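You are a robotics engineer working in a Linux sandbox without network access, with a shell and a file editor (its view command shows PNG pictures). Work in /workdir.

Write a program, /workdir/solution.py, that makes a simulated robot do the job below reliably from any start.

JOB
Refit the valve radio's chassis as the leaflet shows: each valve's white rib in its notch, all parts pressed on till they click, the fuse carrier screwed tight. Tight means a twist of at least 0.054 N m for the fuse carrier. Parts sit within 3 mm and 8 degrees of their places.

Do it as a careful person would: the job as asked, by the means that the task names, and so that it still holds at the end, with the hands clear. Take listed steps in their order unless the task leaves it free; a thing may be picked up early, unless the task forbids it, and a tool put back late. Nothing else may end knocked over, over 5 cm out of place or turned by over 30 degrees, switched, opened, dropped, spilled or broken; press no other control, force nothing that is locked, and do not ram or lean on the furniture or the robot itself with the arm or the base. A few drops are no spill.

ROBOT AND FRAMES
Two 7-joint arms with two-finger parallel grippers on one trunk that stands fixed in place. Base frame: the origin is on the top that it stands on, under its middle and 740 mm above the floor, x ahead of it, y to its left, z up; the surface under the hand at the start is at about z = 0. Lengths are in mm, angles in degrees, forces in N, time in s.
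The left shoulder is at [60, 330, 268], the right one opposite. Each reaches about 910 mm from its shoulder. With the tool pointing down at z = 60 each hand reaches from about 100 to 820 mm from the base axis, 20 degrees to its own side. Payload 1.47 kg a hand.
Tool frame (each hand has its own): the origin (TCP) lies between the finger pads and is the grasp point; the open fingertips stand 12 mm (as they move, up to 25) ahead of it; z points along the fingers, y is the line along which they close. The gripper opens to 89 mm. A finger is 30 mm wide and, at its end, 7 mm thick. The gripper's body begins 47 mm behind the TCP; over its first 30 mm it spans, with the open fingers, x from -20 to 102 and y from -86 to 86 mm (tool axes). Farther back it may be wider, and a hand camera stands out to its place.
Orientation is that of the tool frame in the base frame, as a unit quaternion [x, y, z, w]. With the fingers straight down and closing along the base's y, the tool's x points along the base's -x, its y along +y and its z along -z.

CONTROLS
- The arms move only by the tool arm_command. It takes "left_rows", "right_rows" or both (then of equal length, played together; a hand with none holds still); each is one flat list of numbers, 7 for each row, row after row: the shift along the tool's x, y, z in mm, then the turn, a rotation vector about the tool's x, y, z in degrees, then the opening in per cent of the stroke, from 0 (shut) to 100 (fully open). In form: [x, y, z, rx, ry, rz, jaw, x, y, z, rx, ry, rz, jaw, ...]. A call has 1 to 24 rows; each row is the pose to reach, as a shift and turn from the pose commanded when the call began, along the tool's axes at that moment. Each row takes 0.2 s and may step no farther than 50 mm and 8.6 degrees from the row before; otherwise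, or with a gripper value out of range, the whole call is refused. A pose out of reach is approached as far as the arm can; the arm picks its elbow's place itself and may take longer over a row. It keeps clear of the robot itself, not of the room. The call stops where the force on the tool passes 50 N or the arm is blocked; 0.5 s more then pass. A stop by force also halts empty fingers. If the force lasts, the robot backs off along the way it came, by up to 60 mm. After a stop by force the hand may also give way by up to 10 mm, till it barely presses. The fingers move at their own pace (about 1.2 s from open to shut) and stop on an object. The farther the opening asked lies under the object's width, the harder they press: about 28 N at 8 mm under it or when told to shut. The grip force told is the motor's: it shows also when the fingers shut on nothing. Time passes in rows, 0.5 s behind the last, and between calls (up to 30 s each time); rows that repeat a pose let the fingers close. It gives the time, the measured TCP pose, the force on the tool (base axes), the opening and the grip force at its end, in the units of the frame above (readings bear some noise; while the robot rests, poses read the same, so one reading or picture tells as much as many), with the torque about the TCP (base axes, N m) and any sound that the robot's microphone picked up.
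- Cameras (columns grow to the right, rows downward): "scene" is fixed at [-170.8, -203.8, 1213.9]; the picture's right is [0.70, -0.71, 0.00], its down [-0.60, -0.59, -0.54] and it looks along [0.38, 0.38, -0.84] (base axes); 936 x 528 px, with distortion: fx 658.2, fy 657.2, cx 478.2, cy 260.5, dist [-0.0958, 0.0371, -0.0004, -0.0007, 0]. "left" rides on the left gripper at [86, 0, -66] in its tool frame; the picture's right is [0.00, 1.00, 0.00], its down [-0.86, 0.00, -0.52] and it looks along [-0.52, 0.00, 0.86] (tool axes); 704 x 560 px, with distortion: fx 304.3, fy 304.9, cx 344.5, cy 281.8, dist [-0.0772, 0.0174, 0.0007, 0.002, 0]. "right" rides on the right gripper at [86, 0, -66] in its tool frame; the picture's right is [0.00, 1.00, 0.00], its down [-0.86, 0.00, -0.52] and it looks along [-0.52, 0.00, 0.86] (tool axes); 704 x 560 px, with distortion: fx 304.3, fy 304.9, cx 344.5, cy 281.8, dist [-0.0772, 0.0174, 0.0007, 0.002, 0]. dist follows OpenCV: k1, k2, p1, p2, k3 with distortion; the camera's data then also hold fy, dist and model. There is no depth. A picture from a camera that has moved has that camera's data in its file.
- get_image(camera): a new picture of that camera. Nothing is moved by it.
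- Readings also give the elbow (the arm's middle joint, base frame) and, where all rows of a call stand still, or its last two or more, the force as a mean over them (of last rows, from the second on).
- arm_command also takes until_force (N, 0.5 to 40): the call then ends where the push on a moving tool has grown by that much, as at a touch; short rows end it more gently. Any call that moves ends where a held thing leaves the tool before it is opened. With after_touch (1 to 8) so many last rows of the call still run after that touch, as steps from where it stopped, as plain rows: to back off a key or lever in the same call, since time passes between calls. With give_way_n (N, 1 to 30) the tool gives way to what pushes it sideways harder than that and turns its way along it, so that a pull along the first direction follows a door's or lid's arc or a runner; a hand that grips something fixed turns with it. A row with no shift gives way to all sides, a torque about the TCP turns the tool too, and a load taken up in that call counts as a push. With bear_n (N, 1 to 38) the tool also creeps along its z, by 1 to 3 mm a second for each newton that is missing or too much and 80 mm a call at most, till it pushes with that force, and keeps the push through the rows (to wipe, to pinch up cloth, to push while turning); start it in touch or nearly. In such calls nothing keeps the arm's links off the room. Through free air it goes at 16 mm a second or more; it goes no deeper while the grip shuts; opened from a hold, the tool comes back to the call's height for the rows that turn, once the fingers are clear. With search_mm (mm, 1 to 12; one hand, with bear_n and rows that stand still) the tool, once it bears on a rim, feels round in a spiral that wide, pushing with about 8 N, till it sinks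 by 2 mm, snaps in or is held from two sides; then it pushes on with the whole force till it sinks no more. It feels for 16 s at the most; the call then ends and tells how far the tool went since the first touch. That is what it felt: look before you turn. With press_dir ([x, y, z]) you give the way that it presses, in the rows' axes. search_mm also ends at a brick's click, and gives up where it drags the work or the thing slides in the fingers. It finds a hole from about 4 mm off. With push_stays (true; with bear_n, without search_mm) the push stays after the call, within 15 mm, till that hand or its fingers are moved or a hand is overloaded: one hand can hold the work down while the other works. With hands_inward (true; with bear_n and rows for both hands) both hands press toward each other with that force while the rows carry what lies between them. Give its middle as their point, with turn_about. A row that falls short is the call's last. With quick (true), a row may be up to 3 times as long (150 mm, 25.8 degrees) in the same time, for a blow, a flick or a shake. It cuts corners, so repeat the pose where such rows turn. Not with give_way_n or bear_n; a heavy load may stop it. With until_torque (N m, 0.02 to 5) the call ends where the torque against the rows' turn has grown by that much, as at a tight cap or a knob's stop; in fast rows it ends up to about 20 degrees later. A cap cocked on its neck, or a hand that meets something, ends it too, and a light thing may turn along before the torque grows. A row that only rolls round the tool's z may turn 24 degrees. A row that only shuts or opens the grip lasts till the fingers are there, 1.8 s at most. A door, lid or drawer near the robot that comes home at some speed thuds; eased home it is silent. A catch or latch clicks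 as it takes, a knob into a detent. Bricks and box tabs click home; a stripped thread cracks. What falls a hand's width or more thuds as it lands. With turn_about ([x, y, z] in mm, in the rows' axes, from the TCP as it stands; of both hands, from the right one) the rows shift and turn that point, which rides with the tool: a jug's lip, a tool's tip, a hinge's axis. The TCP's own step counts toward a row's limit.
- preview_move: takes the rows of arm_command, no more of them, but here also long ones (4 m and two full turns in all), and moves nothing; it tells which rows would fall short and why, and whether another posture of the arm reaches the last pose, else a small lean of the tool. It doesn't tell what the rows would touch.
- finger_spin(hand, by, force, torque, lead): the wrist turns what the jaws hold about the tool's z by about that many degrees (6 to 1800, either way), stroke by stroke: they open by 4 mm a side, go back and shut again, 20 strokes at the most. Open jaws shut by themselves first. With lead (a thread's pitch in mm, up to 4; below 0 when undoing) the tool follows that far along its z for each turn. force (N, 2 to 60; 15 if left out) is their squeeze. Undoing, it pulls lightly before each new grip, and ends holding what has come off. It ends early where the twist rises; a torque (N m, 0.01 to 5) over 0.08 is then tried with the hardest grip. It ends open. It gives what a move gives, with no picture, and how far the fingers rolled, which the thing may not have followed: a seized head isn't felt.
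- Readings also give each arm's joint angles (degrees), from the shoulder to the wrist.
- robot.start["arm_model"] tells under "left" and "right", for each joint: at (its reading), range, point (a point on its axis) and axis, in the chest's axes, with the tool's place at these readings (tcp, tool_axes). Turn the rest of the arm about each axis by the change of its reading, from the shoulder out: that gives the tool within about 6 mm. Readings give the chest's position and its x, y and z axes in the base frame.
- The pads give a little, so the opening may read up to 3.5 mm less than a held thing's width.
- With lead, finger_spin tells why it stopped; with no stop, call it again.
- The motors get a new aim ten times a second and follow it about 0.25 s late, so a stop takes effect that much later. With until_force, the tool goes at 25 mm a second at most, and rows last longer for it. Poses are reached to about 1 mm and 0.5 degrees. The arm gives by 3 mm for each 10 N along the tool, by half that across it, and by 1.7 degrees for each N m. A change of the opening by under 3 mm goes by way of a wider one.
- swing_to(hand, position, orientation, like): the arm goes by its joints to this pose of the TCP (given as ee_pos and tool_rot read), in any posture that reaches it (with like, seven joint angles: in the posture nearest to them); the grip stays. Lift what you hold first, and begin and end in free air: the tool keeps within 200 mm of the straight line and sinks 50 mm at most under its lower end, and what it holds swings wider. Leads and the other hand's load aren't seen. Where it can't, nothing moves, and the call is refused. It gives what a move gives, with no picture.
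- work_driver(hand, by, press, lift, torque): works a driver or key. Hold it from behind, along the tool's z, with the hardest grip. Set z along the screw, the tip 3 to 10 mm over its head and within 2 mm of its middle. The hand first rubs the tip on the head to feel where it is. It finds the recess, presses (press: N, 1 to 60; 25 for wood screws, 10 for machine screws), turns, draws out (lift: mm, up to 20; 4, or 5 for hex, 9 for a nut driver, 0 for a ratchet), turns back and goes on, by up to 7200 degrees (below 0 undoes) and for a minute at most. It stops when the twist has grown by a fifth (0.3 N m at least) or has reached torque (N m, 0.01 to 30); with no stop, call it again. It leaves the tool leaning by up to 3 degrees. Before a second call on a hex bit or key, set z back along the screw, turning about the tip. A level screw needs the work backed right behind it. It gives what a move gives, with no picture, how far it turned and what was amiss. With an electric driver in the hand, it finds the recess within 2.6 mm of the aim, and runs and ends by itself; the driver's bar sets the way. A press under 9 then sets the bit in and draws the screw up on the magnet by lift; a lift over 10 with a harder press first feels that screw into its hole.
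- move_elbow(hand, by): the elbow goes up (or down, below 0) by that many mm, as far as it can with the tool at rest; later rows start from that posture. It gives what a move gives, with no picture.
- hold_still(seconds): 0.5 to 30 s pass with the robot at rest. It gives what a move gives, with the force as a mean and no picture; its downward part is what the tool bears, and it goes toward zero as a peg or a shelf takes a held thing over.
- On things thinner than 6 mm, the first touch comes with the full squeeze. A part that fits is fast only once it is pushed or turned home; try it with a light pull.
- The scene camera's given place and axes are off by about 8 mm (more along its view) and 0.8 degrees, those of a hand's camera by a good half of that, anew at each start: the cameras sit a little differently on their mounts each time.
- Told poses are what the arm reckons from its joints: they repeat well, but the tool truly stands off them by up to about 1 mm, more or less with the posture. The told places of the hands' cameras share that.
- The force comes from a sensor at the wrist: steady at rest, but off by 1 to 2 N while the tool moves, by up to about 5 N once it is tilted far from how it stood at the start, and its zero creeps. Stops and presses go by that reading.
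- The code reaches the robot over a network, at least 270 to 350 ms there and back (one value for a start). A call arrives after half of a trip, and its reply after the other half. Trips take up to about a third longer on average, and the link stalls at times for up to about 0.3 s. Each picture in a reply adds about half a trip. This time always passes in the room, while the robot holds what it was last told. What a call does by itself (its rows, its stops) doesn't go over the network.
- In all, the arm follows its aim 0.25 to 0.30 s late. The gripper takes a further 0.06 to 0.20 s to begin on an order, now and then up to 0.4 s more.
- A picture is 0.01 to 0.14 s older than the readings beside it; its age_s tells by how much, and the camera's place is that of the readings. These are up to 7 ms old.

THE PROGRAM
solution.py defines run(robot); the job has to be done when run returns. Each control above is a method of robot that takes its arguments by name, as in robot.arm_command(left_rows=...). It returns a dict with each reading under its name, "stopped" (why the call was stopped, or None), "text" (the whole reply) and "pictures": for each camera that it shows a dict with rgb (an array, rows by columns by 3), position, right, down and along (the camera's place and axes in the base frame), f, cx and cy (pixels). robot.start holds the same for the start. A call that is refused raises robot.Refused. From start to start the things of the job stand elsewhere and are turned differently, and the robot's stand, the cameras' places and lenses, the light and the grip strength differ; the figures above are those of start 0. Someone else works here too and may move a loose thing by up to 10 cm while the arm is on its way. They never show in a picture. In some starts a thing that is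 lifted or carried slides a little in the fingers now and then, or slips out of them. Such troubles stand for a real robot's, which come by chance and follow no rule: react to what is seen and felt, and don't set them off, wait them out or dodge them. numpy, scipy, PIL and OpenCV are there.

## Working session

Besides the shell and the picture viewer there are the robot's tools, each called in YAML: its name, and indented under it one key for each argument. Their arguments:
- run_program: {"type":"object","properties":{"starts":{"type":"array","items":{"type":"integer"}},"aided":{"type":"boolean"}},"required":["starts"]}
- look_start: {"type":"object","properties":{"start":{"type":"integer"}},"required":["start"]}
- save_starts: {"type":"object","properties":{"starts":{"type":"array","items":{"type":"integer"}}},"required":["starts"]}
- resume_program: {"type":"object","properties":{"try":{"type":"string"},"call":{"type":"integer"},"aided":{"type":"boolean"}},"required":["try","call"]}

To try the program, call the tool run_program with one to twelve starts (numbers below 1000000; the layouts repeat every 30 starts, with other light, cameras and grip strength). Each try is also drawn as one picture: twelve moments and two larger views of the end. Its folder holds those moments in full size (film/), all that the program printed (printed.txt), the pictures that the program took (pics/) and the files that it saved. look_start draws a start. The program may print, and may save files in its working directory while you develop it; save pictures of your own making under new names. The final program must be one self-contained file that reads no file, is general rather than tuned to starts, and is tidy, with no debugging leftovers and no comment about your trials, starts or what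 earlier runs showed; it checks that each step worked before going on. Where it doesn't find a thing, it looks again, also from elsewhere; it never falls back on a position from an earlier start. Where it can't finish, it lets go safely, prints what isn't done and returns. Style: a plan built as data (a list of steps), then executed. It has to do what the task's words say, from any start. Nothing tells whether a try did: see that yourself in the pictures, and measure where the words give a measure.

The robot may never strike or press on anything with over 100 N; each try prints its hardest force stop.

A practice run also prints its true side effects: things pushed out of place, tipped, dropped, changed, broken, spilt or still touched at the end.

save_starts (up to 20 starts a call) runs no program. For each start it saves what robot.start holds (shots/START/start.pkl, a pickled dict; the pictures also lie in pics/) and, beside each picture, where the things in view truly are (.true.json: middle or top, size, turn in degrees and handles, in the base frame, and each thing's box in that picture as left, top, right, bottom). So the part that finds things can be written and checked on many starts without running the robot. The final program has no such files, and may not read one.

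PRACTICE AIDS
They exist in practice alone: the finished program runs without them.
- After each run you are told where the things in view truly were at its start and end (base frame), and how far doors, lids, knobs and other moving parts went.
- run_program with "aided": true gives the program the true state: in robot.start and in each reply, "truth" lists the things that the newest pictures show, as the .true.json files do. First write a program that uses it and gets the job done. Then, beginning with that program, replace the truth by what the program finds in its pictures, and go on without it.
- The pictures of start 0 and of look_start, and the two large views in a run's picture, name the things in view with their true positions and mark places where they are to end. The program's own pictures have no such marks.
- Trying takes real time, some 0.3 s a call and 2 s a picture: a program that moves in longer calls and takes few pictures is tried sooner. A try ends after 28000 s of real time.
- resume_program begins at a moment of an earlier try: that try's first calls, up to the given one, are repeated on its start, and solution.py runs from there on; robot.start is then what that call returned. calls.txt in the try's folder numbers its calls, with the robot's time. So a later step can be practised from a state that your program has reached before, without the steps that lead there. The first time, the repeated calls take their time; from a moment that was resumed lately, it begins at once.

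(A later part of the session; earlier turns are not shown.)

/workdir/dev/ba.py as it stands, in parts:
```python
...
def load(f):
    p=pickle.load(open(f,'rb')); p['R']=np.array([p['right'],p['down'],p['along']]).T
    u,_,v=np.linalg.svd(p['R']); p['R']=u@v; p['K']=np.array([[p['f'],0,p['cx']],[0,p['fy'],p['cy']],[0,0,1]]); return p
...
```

```bash
cd /workdir; cat dev/e4.py; cat dev/ba.py; cat dev/fitc.py
```

```text
import os,time,re
LOG=open('log.txt','w')
def log(*a): print(*a,file=LOG,flush=True)
class Spy:
    def __init__(s,r): s.r=r; s.start=r.start; s.Refused=r.Refused; s.calls=[]
    def __getattr__(s,n):
        def f(**kw):
            try: o=getattr(s.r,n)(**kw)
            except s.r.Refused as e: log('REFUSED',n,e); raise
            if n!='get_image':
                s.calls.append((n,kw,{k:v for k,v in o.items() if k not in('pictures','truth')})); pickle.dump(s.calls,open('calls.pkl','wb'))
                h=kw.get('hand') or ('left' if 'left_rows' in kw else 'right')
                ex=[l for l in o['text'].split('\n') if not re.match(r'(time|left_|right_|chest|head pan|(left|right) joints allow)',l)]
                if n=='preview_move': log(n,o['text'])
                else: log(len(s.calls),n[:5],{k:v for k,v in kw.items() if not k.endswith('rows') and k not in('position','orientation','like','hand')},h[0],o['time'],o[h+'_ee_pos'],'F',o[h+'_wrist_force'],'M',o[h+'_moment'],'o',o[h+'_opening'],o[h+'_finger_force'],o['stopped'] or '',' | '.join(ex))
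            return o
        return f
def best(b,h,p,R):
    Q=ik(h,np.array(p,float),R,np.arange(-172,173,2.)).reshape(-1,7)
    Q=Q[((Q>LOW+3)&(Q<HIGH-3)).all(1)]
    if not len(Q): return None
    P,_=fk(h,Q); c=-P[:,3,2]+.3*abs(Q[:,2])+.3*abs(Q[:,4])+2*np.maximum(0,P[:,3,1]-420)
    return Q[c.argmin()]
def swing(b,h,p,R):
    q=best(b,h,p,R)
    if q is None: log('no ik',p); return False
    q0=np.array(b.last[h+'_joint angles']); t0=b.last['time']
    try: b.last=b.r.swing_to(hand=h,position=[float(x) for x in p],orientation=Rot.from_matrix(R).as_quat().tolist(),like=q.tolist())
    except b.r.Refused: log('   want',q.round()); return False
    b.cmd[h]=(np.array(p,float),R); log('   dt %.1f'%(b.last['time']-t0),'from',q0.round(),'want',q.round(),'got',np.round(b.last[h+'_joint angles'])); return True
def C(u,v,z): return np.array([340+v,100-u,z*1.])
def pct(w): return max(0,min(100,w/.89))
def pick(b,h,name,xy,z,yaw,w):
    log('== pick',name); R=rz(yaw)@DOWN
    swing(b,h,[*xy,170],R); b.go(h,[*xy,140],R,jaw=pct(w+16),hold=2); b.shot(h,name+'_pre')
    b.go(h,[*xy,z+15],R); b.go(h,[*xy,z],R,step=8,hold=1); b.go(h,[*xy,z],R,jaw=pct(w-12)); b.go(h,[*xy,190],R)
def put(b,h,name,t,z_touch,z_seat,yaw,w,search=False,off=(0,0),release=True):
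    log('== put',name,off); R=rz(yaw)@DOWN; x,y=t[0]+off[0],t[1]+off[1]
    swing(b,h,[x,y,max(190,z_touch+40)],R); b.go(h,[x,y,z_touch+10],R,hold=2); b.shot(h,name+'_over')
    b.go(h,[x,y,z_seat-3],R,step=5,until_force=4); b.cmd[h]=b.pose(h)
    z=b.pose(h)[0][2]; log('   touch',z,'expect',z_touch,'seat',z_seat)
    still=[0,0,0,0,0,0,b.jaw[h]]
    if z>z_seat+5:
        b.last=b.r.arm_command(**{h+'_rows':still*3},bear_n=12,search_mm=3)
    for f in (8,14,20,28):
        b.last=b.r.arm_command(**{h+'_rows':still*6},bear_n=f)
        if 'click' in b.last['text']: break
    b.cmd[h]=b.pose(h)
    if release: let(b,h,name,w)
def let(b,h,name,w):
    p,R=b.pose(h); b.cmd[h]=(p,R); b.go(h,p,R,jaw=pct(w+12)); b.go(h,p+[0,0,60],R,hold=2); b.shot(h,name+'_done'); b.go(h,[p[0],p[1],220],R)
def run(robot):
    n=int(re.findall(r'start(\d+)',os.getcwd())[-1]); b=B(Spy(robot))
    if n==8:
        swing(b,'left',[300,400,400],rz(-60)@DOWN); h='right'
        pick(b,h,'knob',(284,-232),27.5,0,26); put(b,h,'knob',C(133,-80,0),87.5,75,0,26)
        pick(b,h,'knob2',(398.6,-186.5),27.5,90,26); put(b,h,'knob2',C(69,-80,0),87.5,75,0,26,off=(1.5,0))
        pick(b,h,'link',(200,-83),36,-73+90,14); put(b,h,'link',C(109,76,0),126,118,0,14)
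        pick(b,h,'cap',(437,-117),58,0,25); put(b,h,'cap',C(45,75,0),115,103,0,25)
        pick(b,h,'filter',(334,-128),52,-30,31); put(b,h,'filter',C(45,12,0),137,97,0,31)
    if n==38:
        swing(b,'right',[350,-450,400],rz(30)@DOWN); h='left'
        pick(b,h,'coil',(292,494),42,-80,21); put(b,h,'coil',C(-148,-62,0),105,87,-30,21)
        pick(b,h,'fuse',(468,408),39,-135,19); put(b,h,'fuse',C(146,76,0),134,124,90,19,release=False)
        for i in range(4):
            b.last=b.r.finger_spin(hand=h,by=360,force=15,torque=.07,lead=1.)
            if 'twist' in b.last['text'] and i>1: break
        let(b,h,'fuse',19)
        pick(b,h,'red',(293,430),66,174+90-360,29); put(b,h,'red',C(-135,12,0),121,111,0,29)
        pick(b,h,'silver',(381,337),84,80+90,33); put(b,h,'silver',C(-72,75,0),139,129,0,33,off=(0,1.5))
        pick(b,h,'can',(182,-162),64,-90,39); put(b,h,'can',C(-135,12,0),185,109,0,39)
    if n==68:
        R=rz(-90)@ry(-59)@DOWN
        def view(name,t,d=170):
            b.camto('left',np.array(t)+[0,d,0],R,hold=2); b.shot('left',name); pickle.dump(b.pose('right'),open(name+'_r.pkl','wb'))
        swing(b,'left',[400,200,330],rz(-90)@DOWN); b.go('left',[400,200,300],R)
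        for yaw in (90,0,-90):
            swing(b,'right',[400,-120,280],rz(yaw)@DOWN)
            for j in ((100,50,25) if yaw==90 else (40,)):
                b.go('right',[400,-120,280],jaw=j,hold=3); view('g%d_%d'%(yaw,j),[400,-120,300],220)
        for name,xy,z,yaw,w in [('knob',(284,-232),27.5,0,26),('filter',(334,-128),52,-30,31),('can',(359,-261),64,0,39),('cap',(437,-117),58,0,25)]:
            b.camto('left',[400,250,330],R)
            pick(b,'right',name,xy,z,yaw,w); swing(b,'right',[400,-120,330],rz(0)@DOWN); view('h'+name,[400,-120,260],170)
            b.camto('left',[400,250,330],R); swing(b,'right',[*xy,170],rz(yaw)@DOWN); b.go('right',[*xy,z+8]); b.go('right',[*xy,z+.3],step=4,hold=1); b.go('right',[*xy,z+.3],jaw=pct(w+16)); b.go('right',[*xy,200])
    if n in (2,3,7):
        swing(b,'right',[350,-450,400],rz(30)@DOWN); h='left'
        xy={2:(178,345),3:(125,443),7:(-14,448)}[n]; az=np.degrees(np.arctan2(xy[1]-330,xy[0]-60))
        for yaw,tilt in [(180,0),(180,-15),(90,0),(-90,0),(130,0),(180,-25)]:
            R=rz(az+yaw)@ry(tilt)@DOWN; log('== try',yaw,tilt)
            if swing(b,h,[*xy,200],R):
                b.r.preview_move(left_rows=[*(R.T@[0,0,-170]).tolist(),0,0,0,50])
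                b.go(h,[*xy,135],jaw=50); log('     ',b.last['left_joint angles'],b.last['left_elbow'])
                b.go(h,[*xy,200]); log('     ',b.last['left_joint angles'],b.last['left_elbow'])
import pickle,glob,cv2,numpy as np,sys
from scipy.spatial.transform import Rotation as Rot
from scipy.optimize import least_squares
from scipy.sparse import lil_matrix
def load(f):
    p=pickle.load(open(f,'rb')); p['R']=np.array([p['right'],p['down'],p['along']]).T
    u,_,v=np.linalg.svd(p['R']); p['R']=u@v; p['K']=np.array([[p['f'],0,p['cx']],[0,p['fy'],p['cy']],[0,0,1]]); return p
def projc(X,f,fy,cx,cy,d):
    x=X[...,0]/X[...,2]; y=X[...,1]/X[...,2]; r=x*x+y*y; k=1+d[0]*r+d[1]*r*r
    return np.stack([f*(x*k+2*d[2]*x*y+d[3]*(r+2*x*x))+cx, fy*(y*k+d[2]*(r+2*y*y)+2*d[3]*x*y)+cy],-1)
def proj(p,X): return projc((np.asarray(X,float)-p['position'])@p['R'],p['f'],p['fy'],p['cx'],p['cy'],p['dist'])
def rays(p,uv):
    n=cv2.undistortPointsIter(np.asarray(uv,'f8').reshape(-1,1,2),p['K'],np.array(p['dist']),None,None,(3,30,1e-9)).reshape(-1,2)
    d=np.c_[n,np.ones(len(n))]@p['R'].T; return d/np.linalg.norm(d,axis=1,keepdims=True)
def ortho(p,z,x0,x1,y0,y1,s):
    X,Y=np.meshgrid(np.arange(x0,x1,s),np.arange(y0,y1,s),indexing='ij')
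    P=np.stack([X,Y,np.full_like(X,z)],-1); uv=proj(p,P).astype('f4')
    c=(P-p['position'])@p['R']; ok=(c[...,2]>0)&(np.hypot(c[...,0],c[...,1])<1.9*c[...,2])&(uv[...,0]>0)&(uv[...,0]<p['rgb'].shape[1]-1)&(uv[...,1]>0)&(uv[...,1]<p['rgb'].shape[0]-1)
    return cv2.remap(p['rgb'],uv[...,0],uv[...,1],cv2.INTER_CUBIC)*ok[...,None].astype('u1'),ok,uv
if __name__=='__main__':
    P=[load(f) for f in sorted(glob.glob('runs/005_start8/c*.pkl'))]
    sift=cv2.SIFT_create(contrastThreshold=0.02,enable_precise_upscale=True); F=[]
    for p in P:
        o,ok,uv=ortho(p,38,200,480,-110,310,0.4)
        ok&=(uv[...,1]<335)
        k,d=sift.detectAndCompute(cv2.cvtColor(o,cv2.COLOR_RGB2GRAY),cv2.erode(ok.astype('u1'),np.ones((15,15))))
        q=np.array([a.pt for a in k]); W=np.c_[200+q[:,1]*.4,-110+q[:,0]*.4,np.full(len(q),38.)]
        F.append((W,proj(p,W),d))
    par={}
    def find(a):
        while par.setdefault(a,a)!=a: a=par[a]
        return a
    for i in range(len(P)):
        for j in range(i+1,len(P)):
            m=(np.linalg.norm(F[i][0][:,None]-F[j][0][None],axis=2)<14).astype('u1')
            for mm in cv2.BFMatcher().knnMatch(F[i][2],F[j][2],2,mask=m):
                if len(mm)==2 and mm[0].distance<0.55*mm[1].distance and mm[0].distance<130: par[find((i,mm[0].queryIdx))]=find((j,mm[0].trainIdx))
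    tr={}
    for a in list(par): tr.setdefault(find(a),[]).append(a)
    tr=[t for t in tr.values() if len(t)>=5 and len({a for a,_ in t})==len(t)]
    print(len(tr),sum(map(len,tr)))
    ci=np.array([a for t in tr for a,_ in t]); pi=np.array([n for n,t in enumerate(tr) for _ in t]); ob=np.array([F[a][1][b] for t in tr for a,b in t])
    X0=np.array([np.mean([F[a][0][b] for a,b in t],0) for t in tr]); N=len(P)
    C=np.array([p['position'] for p in P]); R=np.array([p['R'] for p in P]); p0=P[0]
    def cams(x):
        e=x[12:12+6*N].reshape(N,6)
        return C+R@x[:3]+e[:,:3], Rot.from_rotvec(e[:,3:],degrees=True).as_matrix()@R@Rot.from_rotvec(x[3:6],degrees=True).as_matrix()
    def res(x,keep):
        c,r=cams(x); X=x[12+6*N:].reshape(-1,3)
        q=np.einsum('ni,nij->nj',X[pi]-c[ci],r[ci])
        e=projc(q,p0['f']+x[6],p0['fy']+x[7],p0['cx']+x[8],p0['cy']+x[9],p0['dist']+np.array([x[10],x[11],0,0,0])*.001)-ob
        return np.r_[(e*keep[:,None]).ravel()/.25,(x[12:12+6*N].reshape(N,6)/[.4,.4,.4,.1,.1,.1]).ravel(),x[6:12]/float(sys.argv[1])]
    x=np.r_[np.zeros(12+6*N),X0.ravel()]
    keep=np.ones(len(ob))
    import scipy.sparse as sp, scipy.sparse.linalg as sl
    for it in range(12):
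        r0=res(x,keep); M=2*len(ob); I=[];Jc=[];V=[]
        def add(rows,cols,v): I.append(rows);Jc.append(cols);V.append(v)
        for k in range(12):
            d=np.zeros(len(x)); d[k]=1e-4; v=(res(x+d,keep)-r0)/1e-4; add(np.arange(len(r0)),np.full(len(r0),k),v)
        for k in range(6):
            d=np.zeros(len(x)); d[12+k:12+6*N:6]=1e-4; v=(res(x+d,keep)-r0)/1e-4
            add(np.arange(M),np.repeat(12+6*ci+k,2),v[:M]); rr=M+6*np.arange(N)+k; add(rr,12+6*np.arange(N)+k,v[rr])
        for k in range(3):
            d=np.zeros(len(x)); d[12+6*N+k::3]=1e-4; v=(res(x+d,keep)-r0)/1e-4; add(np.arange(M),np.repeat(12+6*N+3*pi+k,2),v[:M])
        J=sp.csr_matrix((np.concatenate(V),(np.concatenate(I),np.concatenate(Jc))),shape=(len(r0),len(x)))
        x=x-sl.spsolve((J.T@J+1e-4*sp.eye(len(x))).tocsc(),J.T@r0)
        e=np.linalg.norm(res(x,np.ones(len(ob)))[:M].reshape(-1,2),axis=1)*.25
        keep=1/np.sqrt(1+(e/max(.4,4*.6**it))**2)
    np.set_printoptions(precision=2,suppress=True,linewidth=150)
    print('he',x[:12],'err med',np.median(e)); print(x[12:12+6*N].reshape(N,6).std(0))
    X=x[12+6*N:].reshape(-1,3); h,b=np.histogram(X[:,2],np.arange(30,46,.5)); print(list(zip(b,h)))
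    m=abs(X[:,2]-b[h.argmax()]-.25)<.8; print('plane',np.linalg.lstsq(np.c_[X[m,0]-340,X[m,1]-100,np.ones(m.sum())]*[.01,.01,1],X[m,2],rcond=None)[0])
    c,r=cams(x)
    for i,p in enumerate(P): p['position']=c[i]; p['R']=r[i]
    pickle.dump(P,open('dev/ba8.pkl','wb'))
import sys; sys.path.insert(0,'dev')
from ba import *
import warnings; warnings.simplefilter('ignore')
P=pickle.load(open('dev/ba8.pkl','rb'))
for p in P: p['g']=cv2.GaussianBlur(np.sqrt(p['rgb'].astype('f4')),(0,0),.6)
def W(u,v,z): return np.stack([340+v,100-u,z+0*u],-1)
def samp(p,uv): return cv2.remap(p['g'],uv[...,0].astype('f4'),uv[...,1].astype('f4'),cv2.INTER_LINEAR)
def fit(curve,x0,w=(4,2.5,1.5,1.5)):
    x=np.array(x0,float)
    for ww in w:
        obs=[]
        for p in P:
            X,T=curve(x); a=proj(p,X); b=proj(p,X+T*.1); t=b-a; t/=np.linalg.norm(t,axis=1,keepdims=True); n=np.c_[t[:,1],-t[:,0]]
            c=(X-p['position'])@p['R']
            ok=(a[:,0]>15)&(a[:,0]<690)&(a[:,1]>15)&(a[:,1]<330)&(c[:,2]>.5*np.linalg.norm(c,axis=1))
            if ok.sum()<5: continue
            s=np.arange(-ww-.5,ww+.6,.25); v=samp(p,a[:,None]+n[:,None]*s[None,:,None])
            g=np.linalg.norm(v[:,4:]-v[:,:-4],axis=2); k=g.argmax(1); ok&=(k>0)&(k<g.shape[1]-1)&(g.max(1)>.35)
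            obs.append((p,ok,n,a+n*s[2:-2][k][:,None]))
        f=lambda x:np.concatenate([((proj(p,curve(x)[0])-e)*n).sum(1)[ok] for p,ok,n,e in obs])
        r=least_squares(f,x,loss='cauchy',f_scale=.4); x=r.x
    return x,np.median(abs(r.fun)),len(r.fun)
th=np.linspace(0,2*np.pi,48,endpoint=False)
circ=lambda x:(W(x[0]+x[3]*np.cos(th),x[1]+x[3]*np.sin(th),x[2]),W(-np.sin(th),np.cos(th),0)-W(0*th,0*th,0))
def rect(x):
    s=np.linspace(-.8,.8,12); o=np.ones(12); a=np.r_[s,s,o,-o]; b=np.r_[o,-o,s,s]; tu=np.r_[o,o,0*o,0*o]
    return W(x[0]+x[3]*a,x[1]+x[4]*b,x[2]),W(tu,1-tu,0)-W(0*a,0*a,0)
def stack(z,u,v,h,s=.25):
    S=[]
    for p in P:
        o,ok,uv=ortho(p,z,340+v-h,340+v+h,100-u-h,100-u+h,s); ok&=uv[...,1]<335
        if ok.mean()>.8: S.append(np.where(ok[...,None],o,np.nan).astype('f4'))
    return np.nan_to_num(np.nanmedian(S,0))[::-1,::-1]
if __name__=='__main__':
    np.set_printoptions(precision=2,suppress=True)
    for u,v,r in [(-135,74,22.5),(-72,74,22.5),(-135,11,23.5),(-15,11,23.5),(105,11,23.5),(-148,-63,15),(-103,-63,15),(-58,-63,15)]:
        print(fit(circ,[u,v,45,r]))
    rows=[]
    for u,v,zs in [(-15,11,range(48,64,2)),(45,74,range(48,64,2)),(45,11,(48,51,54,70,80,85,88,91)),(-103,-63,range(58,74,2)),(69,-81,range(48,64,2)),(110,75,range(80,100,2)[:8]),(148,75,range(82,100,2)[:8])]:
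        ims=[]
        for z in zs:
            o=np.ascontiguousarray((255*(stack(z,u,v,24,.2)/200).clip(0,1)**.6).astype('u1')[:,:,::-1]); cv2.putText(o,str(z),(4,18),0,.6,(0,255,255),2); ims.append(o)
        rows.append(np.hstack(ims))
    cv2.imwrite('pics/t.png',np.vstack(rows))
```

View /workdir/start0/pics/000_scene.png

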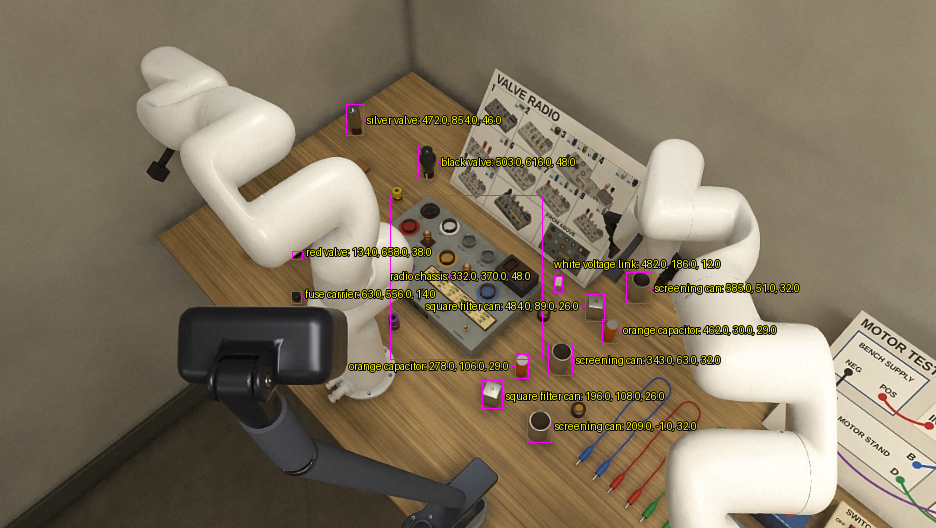

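```bash
cd /workdir; ls runs/007_start8 runs/007_start38 runs/006_start8 runs/005_start8 runs/004_start8 shots/0 shots/0/pics | head -220 | tr '\n' ' '; cat shots/0/pics/*scene*true.json | head -60
```

```text
runs/004_start8: a0.pkl a0.png calls.txt film film.png l0.pkl l0.png l1.pkl l1.png l2.pkl l2.png l3.pkl l3.png l4.pkl l4.png l5.pkl l5.png l6.pkl l6.png l7.pkl l7.png l8.pkl l8.png l9.pkl l9.png pics printed.txt solution.py  runs/005_start8: c00.pkl c00.png c01.pkl c01.png c02.pkl c02.png c03.pkl c03.png c04.pkl c04.png c05.pkl c05.png c06.pkl c06.png c07.pkl c07.png c08.pkl c08.png c09.pkl c09.png c10.pkl c10.png c11.pkl c11.png c12.pkl c12.png c13.pkl c13.png c14.pkl c14.png c15.pkl c15.png c16.pkl c16.png c17.pkl c17.png c18.pkl c18.png c19.pkl c19.png c20.pkl c20.png c21.pkl c21.png c22.pkl c22.png c23.pkl c23.png c24.pkl c24.png c25.pkl c25.png c26.pkl c26.png c27.pkl c27.png c28.pkl c28.png c29.pkl c29.png c30.pkl c30.png c31.pkl c31.png c32.pkl c32.png c33.pkl c33.png c34.pkl c34.png c35.pkl c35.png c36.pkl c36.png c37.pkl c37.png c38.pkl c38.png c39.pkl c39.png calls.txt film film.png pics printed.txt solution.py  runs/006_start8: calls.txt film film.png p00.pkl p00.png p01.pkl p01.png p02.pkl p02.png p03.pkl p03.png p04.pkl p04.png p05.pkl p05.png p06.pkl p06.png p07.pkl p07.png p08.pkl p08.png p09.pkl p09.png pics printed.txt solution.py  runs/007_start38: calls.pkl calls.txt can_done.pkl can_done.png can_over.pkl can_over.png can_pre.pkl can_pre.png coil_done.pkl coil_done.png coil_over.pkl coil_over.png coil_pre.pkl coil_pre.png film film.png fuse_done.pkl fuse_done.png fuse_over.pkl fuse_over.png fuse_pre.pkl fuse_pre.png log.txt pics printed.txt red_done.pkl red_done.png red_over.pkl red_over.png red_pre.pkl red_pre.png silver_done.pkl silver_done.png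 silver_over.pkl silver_over.png silver_pre.pkl silver_pre.png solution.py  runs/007_start8: calls.pkl calls.txt cap_done.pkl cap_done.png cap_over.pkl cap_over.png cap_pre.pkl cap_pre.png film film.png filter_done.pkl filter_done.png filter_over.pkl filter_over.png filter_pre.pkl filter_pre.png knob2_done.pkl knob2_done.png knob2_over.pkl knob2_over.png knob2_pre.pkl knob2_pre.png knob_done.pkl knob_done.png knob_over.pkl knob_over.png knob_pre.pkl knob_pre.png link_done.pkl link_done.png link_over.pkl link_over.png link_pre.pkl {"time_s": 0.0, "things": [{"name": "radio chassis", "centre": [332.0, 370.0, 48.0], "size": [350.0, 215.0, 95.0], "yaw": -90.0, "tilt": 0, "foot_top_z": [0.0, 95.0], "box": [390, 195, 542, 359]}, {"name": "red valve", "centre": [134.0, 658.0, 38.0], "size": [29.0, 30.0, 76.0], "yaw": 126.0, "tilt": 0, "foot_top_z": [0.0, 76.0], "box": [292, 251, 302, 259]}, {"name": "screening can", "centre": [585.0, 51.0, 32.0], "size": [39.0, 39.0, 64.0], "yaw": -170.0, "tilt": 0, "foot_top_z": [0.0, 64.0], "box": [626, 272, 651, 303]}, {"name": "gold valve", "centre": [237.0, 633.0, 38.0], "size": [29.0, 30.0, 76.0], "yaw": 68.0, "tilt": 0, "foot_top_z": [0.0, 76.0]}, {"name": "screening can", "centre": [343.0, 63.0, 32.0], "size": [39.0, 39.0, 64.0], "yaw": 115.0, "tilt": 0, "foot_top_z": [0.0, 64.0], "box": [548, 343, 572, 375]}, {"name": "blue valve", "centre": [65.0, 724.0, 38.0], "size": [29.0, 30.0, 76.0], "yaw": 176.0, "tilt": 0, "foot_top_z": [0.0, 76.0]}, {"name": "screening can", "centre": [209.0, -1.0, 32.0], "size": [39.0, 39.0, 64.0], "yaw": -3.0, "tilt": 0, "foot_top_z": [0.0, 64.0], "box": [527, 411, 551, 442]}, {"name": "square filter can", "centre": [484.0, 89.0, 26.0], "size": [31.0, 31.0, 52.0], "yaw": 36.0, "tilt": 0, "foot_top_z": [0.0,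 52.0], "box": [585, 294, 604, 321]}, {"name": "square filter can", "centre": [196.0, 108.0, 26.0], "size": [31.0, 31.0, 52.0], "yaw": 114.0, "tilt": 0, "foot_top_z": [0.0, 52.0], "box": [482, 380, 502, 408]}, {"name": "black valve", "centre": [503.0, 616.0, 48.0], "size": [41.0, 41.0, 96.0], "yaw": -62.0, "tilt": 0, "foot_top_z": [0.0, 96.0], "box": [418, 145, 437, 179]}, {"name": "silver valve", "centre": [472.0, 854.0, 46.0], "size": [33.0, 33.0, 92.0], "yaw": 46.0, "tilt": 0, "foot_top_z": [0.0, 92.0], "box": [346, 104, 363, 135]}, {"name": "orange capacitor", "centre": [462.0, 30.0, 29.0], "size": [25.0, 25.0, 58.0], "yaw": -27.0, "tilt": 0, "foot_top_z": [0.0, 58.0], "box": [602, 319, 619, 343]}, {"name": "orange capacitor", "centre": [278.0, 106.0, 29.0], "size": [25.0, 25.0, 58.0], "yaw": 20.0, "tilt": 0, "foot_top_z": [0.0, 58.0], "box": [515, 354, 528, 378]}, {"name": "fuse carrier", "centre": [63.0, 556.0, 14.0], "size": [19.0, 19.0, 28.0], "yaw": 177.0, "tilt": 0, "foot_top_z": [0.0, 28.0], "box": [291, 291, 301, 303]}, {"name": "white voltage link", "centre": [482.0, 186.0, 12.0], "size": [14.0, 24.0, 24.0], "yaw": -59.0, "tilt": 0, "foot_top_z": [0.0, 24.0], "box": [554, 276, 562, 292]}, {"name": "green wave coil", "centre": [290.0, 627.0, 18.0], "size": [21.0, 21.0, 36.0], "yaw": -11.0, "tilt": 0, "foot_top_z": [0.0, 36.0]}]}
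```

```bash
cd /workdir; python3 -c "
import cv2,numpy as np
fs=['runs/007_start38/red_pre.png','runs/007_start38/red_over.png','runs/007_start38/silver_pre.png','runs/007_start38/silver_over.png']
im=[cv2.imread(f) for f in fs]
cv2.imwrite('pics/t.png',np.vstack([np.hstack(im[:2]),np.hstack(im[2:])]))
fs=['runs/007_start8/knob_pre.png','runs/007_start8/knob_over.png','runs/007_start8/link_over.png','runs/007_start8/filter_over.png']
im=[cv2.imread(f) for f in fs]
cv2.imwrite('pics/t2.png',np.vstack([np.hstack(im[:2]),np.hstack(im[2:])]))
"
```

```text
(no output)
```

View /workdir/pics/t.png

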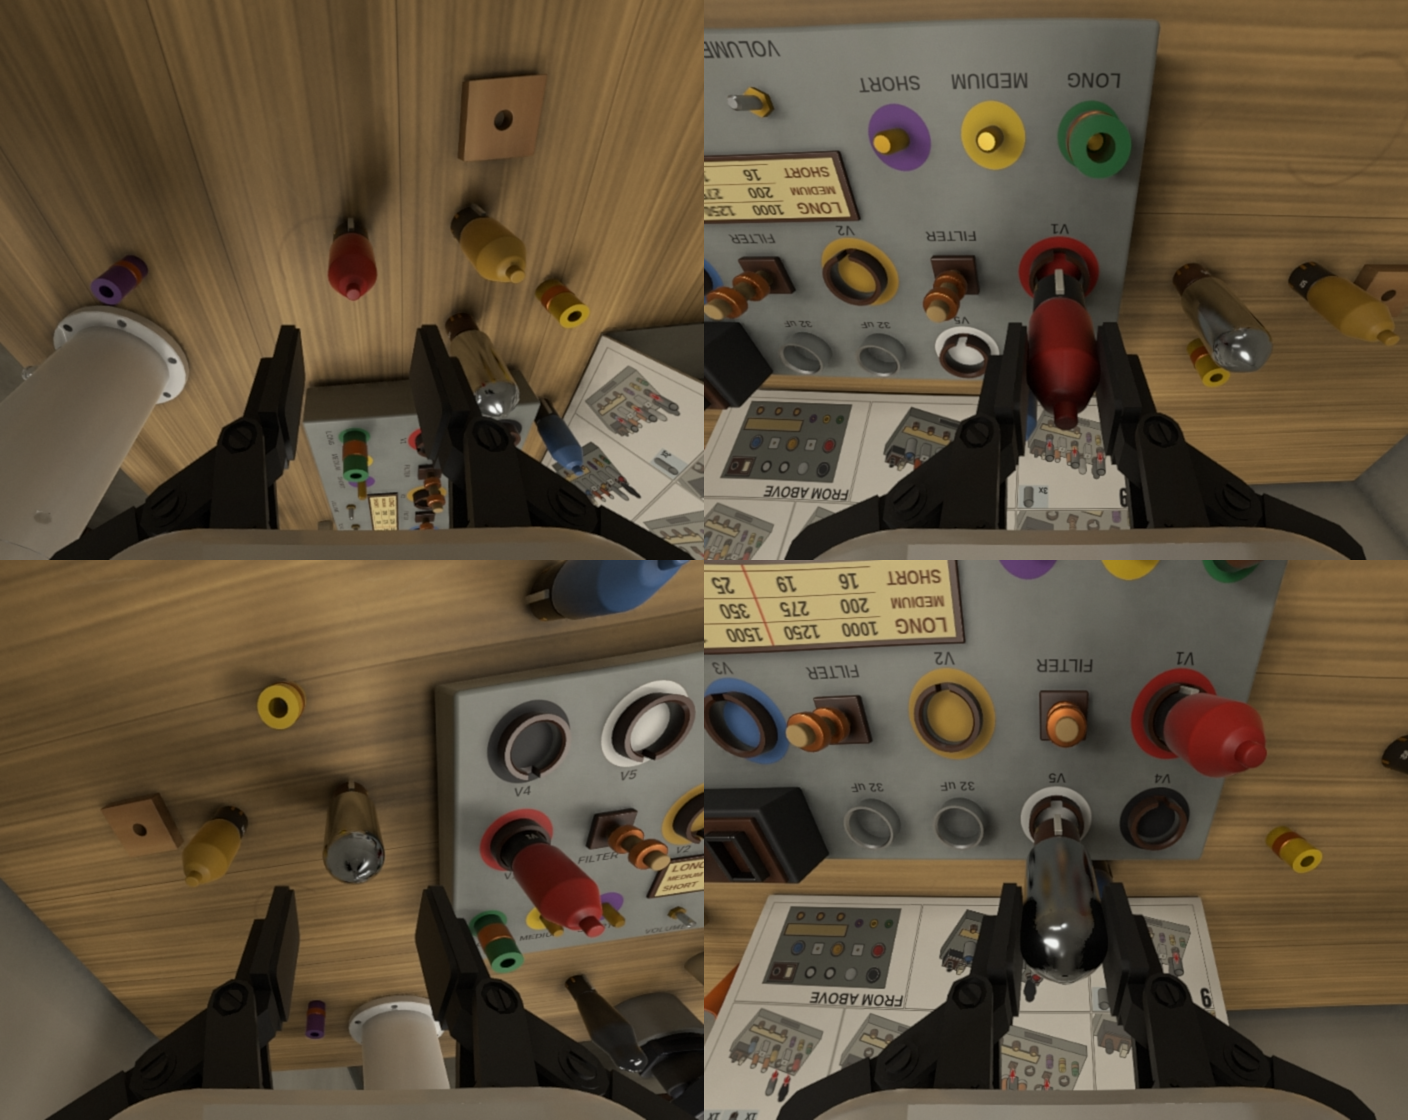

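View /workdir/pics/t2.png

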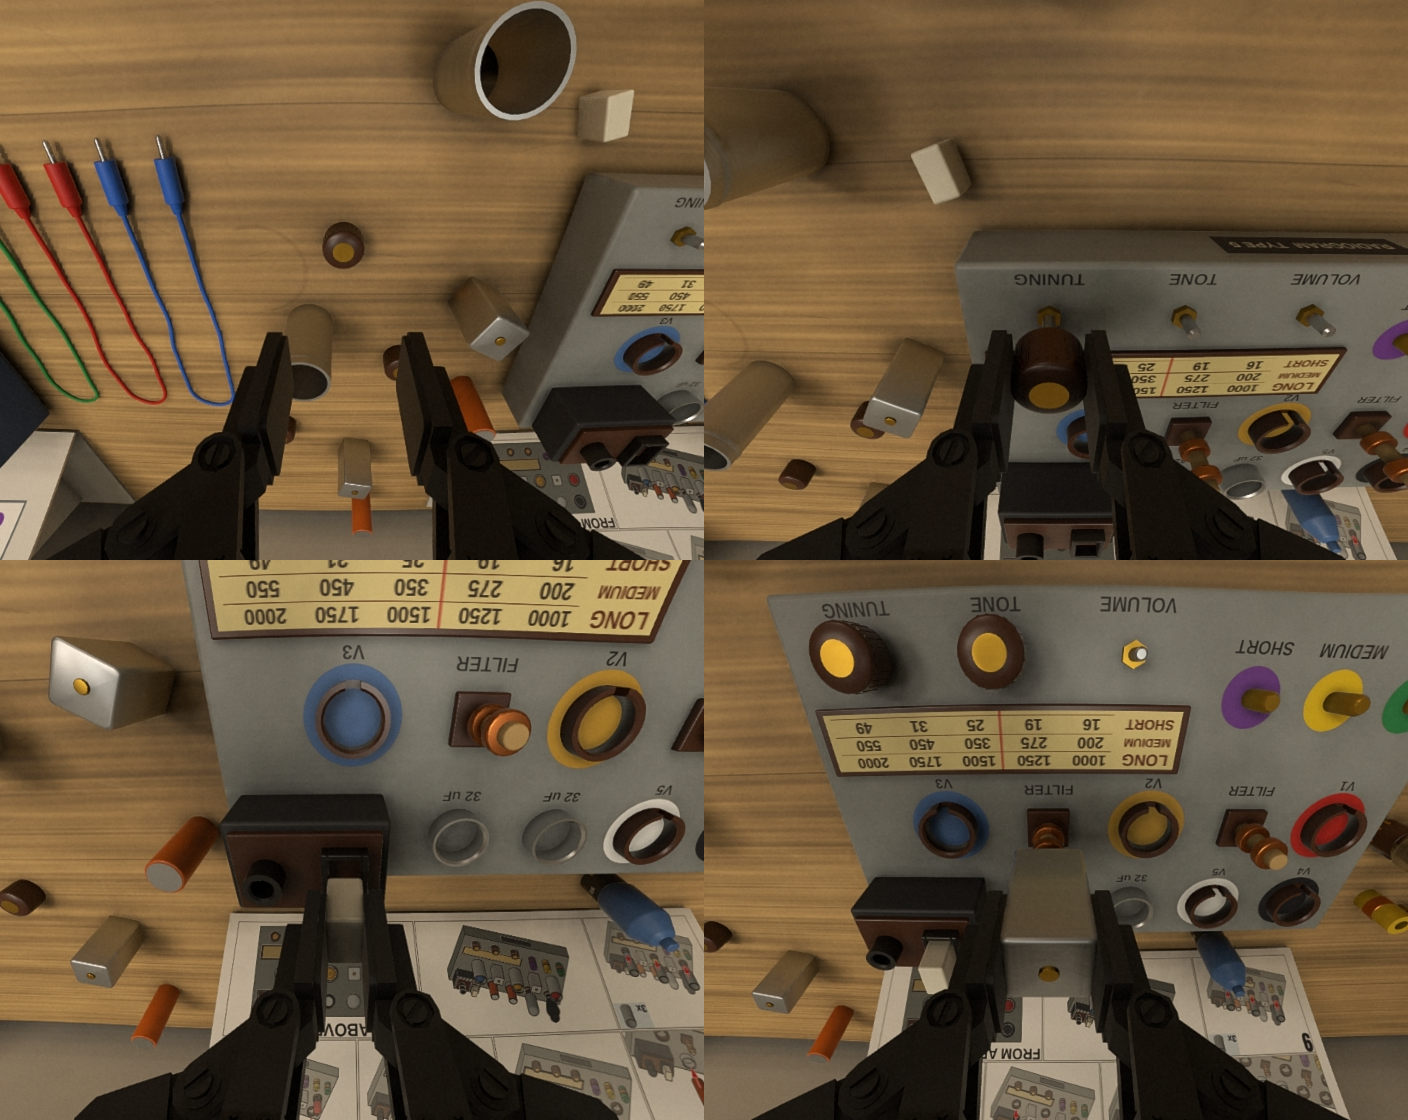

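```bash
cd /workdir; grep -v "swing\|want" runs/007_start38/log.txt | cut -c1-260 | awk '/== put/{p=1} /== pick/{p=0} p' 
```

```text
== put coil (0, 0)
8 arm_c {} l 22.6 [277.4, 247.9, 114.9] F [-0.4, 0.2, 0.1] M [-0.03, -0.06, 0.01] o 21.1 27.9  
9 arm_c {'until_force': 4} l 24.8 [277.8, 248.4, 102.1] F [0.0, 0.5, 0.3] M [-0.08, 0.0, 0.0] o 21.1 27.7 stopped in row 5 (left hand): the force on the tool changed by as much as was asked; the commanded pose now lies on the row's line, as far along as the to
   touch 102.1 expect 105 seat 87
10 arm_c {'bear_n': 12, 'search_mm': 3} l 27.5 [277.2, 248.5, 87.6] F [0.6, 0.7, 0.9] M [-0.06, 0.05, 0.0] o 21.1 27.9 stopped in row 3 (left hand): it sank and bears again, or is held from two sides; the commanded pose is now the measured one the left tool we
11 arm_c {'bear_n': 8} l 29.6 [277.2, 248.5, 87.5] F [-2.1, 1.5, 6.6] M [0.01, 0.1, -0.02] o 21.1 27.8  
12 arm_c {'bear_n': 14} l 31.6 [277.3, 248.5, 87.5] F [-6.1, 3.3, 15.7] M [0.01, 0.21, -0.02] o 21.1 26.9  
13 arm_c {'bear_n': 20} l 33.6 [277.3, 248.5, 87.4] F [-8.9, 4.7, 21.9] M [-0.03, 0.24, -0.02] o 21.1 28.1  
14 arm_c {'bear_n': 28} l 35.6 [278.2, 247.7, 84.5] F [-11.0, 4.3, 28.8] M [0.01, 0.24, -0.01] o 21.1 28.7  
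15 arm_c {} l 37.3 [278.2, 247.7, 84.2] F [0.0, 0.1, 0.3] M [-0.02, 0.0, 0.01] o 32.4 0.1  heard: pop
16 arm_c {} l 38.9 [276.8, 248.9, 134.4] F [0.0, 0.5, 0.3] M [-0.08, 0.0, 0.01] o 32.4 0.0  
17 arm_c {} l 40.9 [278.1, 247.7, 219.7] F [0.6, 0.3, 0.7] M [-0.06, 0.09, 0.01] o 32.4 0.0  
== put fuse (0, 0)
25 arm_c {} l 56.9 [415.9, -46.0, 144.0] F [0.1, 0.2, 0.2] M [-0.03, 0.02, 0.01] o 18.7 28.0  
26 arm_c {'until_force': 4} l 59.1 [416.1, -45.9, 131.8] F [0.1, 0.9, 0.4] M [-0.09, 0.02, 0.01] o 18.7 27.8 stopped in row 5 (left hand): the force on the tool changed by as much as was asked; the commanded pose now lies on the row's line, as far along as the
   touch 131.8 expect 134 seat 124
27 arm_c {'bear_n': 12, 'search_mm': 3} l 69.2 [416.0, -45.4, 124.9] F [-0.2, 0.8, 1.0] M [-0.06, 0.05, 0.02] o 18.7 27.7 stopped in row 3 (left hand): it sank and bears again, or is held from two sides; the commanded pose is now the measured one the left tool
28 arm_c {'bear_n': 8} l 71.2 [416.0, -45.4, 124.8] F [-3.1, 3.9, 8.4] M [-0.01, 0.13, -0.01] o 18.7 28.0  
29 arm_c {'bear_n': 14} l 73.2 [416.1, -45.4, 124.8] F [-5.0, 5.6, 13.6] M [0.07, 0.21, 0.0] o 18.7 27.9  
30 arm_c {'bear_n': 20} l 75.3 [416.1, -45.4, 124.8] F [-7.3, 8.2, 19.0] M [0.1, 0.25, 0.0] o 18.7 28.1  
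31 arm_c {'bear_n': 28} l 77.3 [416.2, -45.7, 122.8] F [-10.4, 11.3, 26.5] M [0.1, 0.28, 0.03] o 18.7 28.1  
32 finge {'by': 360, 'force': 15, 'torque': 0.07, 'lead': 1.0} l 101.0 [416.6, -46.3, 116.9] F [0.2, 0.5, 0.2] M [-0.09, 0.04, 0.01] o 28.3 0.0 the twist at the wrist rose to the torque asked for fingers rolled: 151.0 | strokes: 4 | stopped: the twist at the w
33 finge {'by': 360, 'force': 15, 'torque': 0.07, 'lead': 1.0} l 112.7 [416.5, -46.4, 116.8] F [-0.2, 0.2, 0.5] M [-0.04, -0.03, 0.01] o 28.3 0.0 the twist at the wrist rose to the torque asked for fingers rolled: 0.0 | strokes: 2 | stopped: the twist at the w
34 finge {'by': 360, 'force': 15, 'torque': 0.07, 'lead': 1.0} l 124.4 [416.5, -46.4, 116.7] F [0.1, 0.7, 0.1] M [-0.11, 0.02, 0.01] o 28.3 0.1 the twist at the wrist rose to the torque asked for fingers rolled: 0.0 | strokes: 2 | stopped: the twist at the wri
35 arm_c {} l 126.0 [416.5, -46.4, 116.6] F [0.1, 0.8, 0.1] M [-0.13, 0.02, 0.01] o 36.5 0.0  
36 arm_c {} l 127.6 [415.5, -46.2, 176.6] F [0.2, 0.5, 0.1] M [-0.08, 0.03, 0.0] o 30.7 0.1  
37 arm_c {} l 129.3 [416.4, -46.0, 219.9] F [0.1, 0.3, 0.4] M [-0.04, 0.01, 0.01] o 30.7 0.1  
== put red (0, 0)
45 arm_c {} l 146.8 [351.4, 234.8, 131.0] F [-0.3, 0.5, 0.2] M [-0.08, -0.04, 0.01] o 28.8 28.1  
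46 arm_c {'until_force': 4} l 149.1 [351.4, 235.2, 118.4] F [-0.3, 0.6, 0.4] M [-0.08, -0.02, 0.01] o 28.8 27.6 stopped in row 5 (left hand): the force on the tool changed by as much as was asked; the commanded pose now lies on the row's line, as far along as 
   touch 118.4 expect 121 seat 111
47 arm_c {'bear_n': 12, 'search_mm': 3} l 151.2 [351.2, 235.1, 110.8] F [-0.1, 0.8, 0.7] M [-0.12, -0.03, 0.02] o 28.8 27.8 stopped in row 3 (left hand): it sank and bears again, or is held from two sides; the commanded pose is now the measured one the left to
48 arm_c {'bear_n': 8} l 153.3 [351.3, 235.1, 110.8] F [-2.6, 1.7, 5.6] M [-0.12, 0.04, 0.01] o 28.8 27.6  
49 arm_c {'bear_n': 14} l 155.3 [351.3, 235.1, 110.8] F [-6.4, 3.2, 13.0] M [-0.12, 0.13, 0.02] o 28.8 28.6  
50 arm_c {'bear_n': 20} l 157.3 [351.4, 235.1, 110.8] F [-10.0, 4.5, 20.7] M [-0.11, 0.21, 0.05] o 28.8 27.7  
51 arm_c {'bear_n': 28} l 159.4 [351.5, 235.0, 110.7] F [-13.4, 5.4, 27.8] M [-0.03, 0.29, 0.05] o 28.8 27.8  
52 arm_c {} l 161.2 [351.2, 235.2, 110.6] F [0.1, 0.8, 0.1] M [-0.13, 0.02, 0.01] o 41.3 0.0  
53 arm_c {} l 162.8 [351.0, 235.4, 159.0] F [0.0, 0.5, 0.3] M [-0.1, 0.01, 0.01] o 41.3 0.1  
54 arm_c {} l 164.6 [351.4, 234.9, 219.9] F [0.0, 0.5, 0.6] M [-0.1, 0.0, 0.01] o 41.3 0.1  
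== put silver (0, 1.5)
62 arm_c {} l 181.9 [414.6, 173.1, 148.9] F [0.0, 0.5, -0.2] M [-0.1, 0.0, 0.02] o 32.9 28.1  
63 arm_c {'until_force': 4} l 184.4 [414.4, 172.3, 129.0] F [-1.4, -2.2, -0.7] M [-0.03, 0.02, 0.06] o 32.9 28.2 stopped in row 5 (left hand): the force on the tool changed by as much as was asked; the commanded pose now lies on the row's line, as far along as
   touch 129.0 expect 139 seat 129
64 arm_c {'bear_n': 8} l 186.4 [414.5, 172.3, 129.0] F [-5.5, -0.4, 8.3] M [0.05, 0.19, 0.03] o 32.9 27.3  
65 arm_c {'bear_n': 14} l 188.5 [414.5, 172.2, 129.0] F [-8.6, 1.0, 14.9] M [0.09, 0.27, 0.06] o 32.9 27.6  
66 arm_c {'bear_n': 20} l 190.5 [414.5, 172.2, 129.0] F [-10.9, 2.2, 19.3] M [0.08, 0.28, 0.06] o 32.9 27.6  
67 arm_c {'bear_n': 28} l 192.5 [414.6, 172.2, 128.9] F [-15.7, 4.5, 28.2] M [0.05, 0.35, -0.01] o 32.9 28.2  
68 arm_c {} l 194.6 [414.3, 172.4, 128.9] F [0.1, 0.5, 0.4] M [-0.09, 0.02, 0.02] o 45.1 0.1  
69 arm_c {} l 196.2 [415.1, 173.5, 177.2] F [-0.1, 0.2, 0.1] M [-0.04, -0.01, 0.01] o 45.1 0.1  
70 arm_c {} l 198.0 [414.2, 172.1, 220.8] F [0.2, 0.7, -0.1] M [-0.11, 0.04, 0.01] o 45.1 0.0  
== put can (0, 0)
78 arm_c {} l 221.9 [352.0, 235.4, 195.2] F [-0.1, 0.4, 0.3] M [-0.08, -0.01, 0.01] o 39.1 28.1  
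79 arm_c {'until_force': 4} l 227.1 [352.4, 235.1, 109.2] F [-0.4, 0.6, 0.8] M [-0.07, 0.01, 0.02] o 39.1 28.4 stopped in row 18 (left hand): the force on the tool changed by as much as was asked; the commanded pose now lies on the row's line, as far along as 
   touch 109.2 expect 185 seat 109
80 arm_c {'bear_n': 8} l 229.2 [352.5, 235.0, 109.2] F [-4.0, 1.8, 8.2] M [-0.02, 0.07, 0.02] o 39.1 27.5  
81 arm_c {'bear_n': 14} l 231.2 [352.6, 235.0, 109.2] F [-6.4, 2.6, 13.2] M [-0.01, 0.14, 0.01] o 39.1 27.1  
82 arm_c {'bear_n': 20} l 233.2 [353.9, 234.8, 104.2] F [-3.6, 4.7, 16.1] M [0.02, 0.13, -0.03] o 39.1 27.9  
83 arm_c {'bear_n': 28} l 235.2 [355.8, 234.8, 87.5] F [0.0, 3.2, 16.4] M [-0.01, 0.05, -0.04] o 39.1 27.3  
84 arm_c {} l 237.2 [355.8, 234.8, 87.5] F [-0.3, 0.6, 0.1] M [-0.1, -0.05, 0.01] o 51.1 0.1  
85 arm_c {} l 238.8 [352.2, 234.8, 139.5] F [-0.1, 0.5, 0.3] M [-0.08, -0.02, 0.02] o 51.1 0.1  
86 arm_c {} l 240.7 [355.5, 234.5, 219.5] F [0.1, 0.7, 0.1] M [-0.1, 0.01, 0.01] o 51.1 0.1  
```

```bash
cd /workdir; python3 -c "
import cv2,numpy as np,pickle
ims=[]
for s in range(30):
    d=pickle.load(open(f'shots/{s}/start.pkl','rb')); im=cv2.resize(d['pictures']['scene']['rgb'][:,:,::-1],(374,211),interpolation=cv2.INTER_AREA); cv2.putText(im,str(s),(4,20),0,.7,(0,255,255),2); ims.append(im)
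cv2.imwrite('pics/t.png',np.vstack([np.hstack(ims[i:i+5]) for i in range(0,30,5)]))
"
```

```text
(no output)
```

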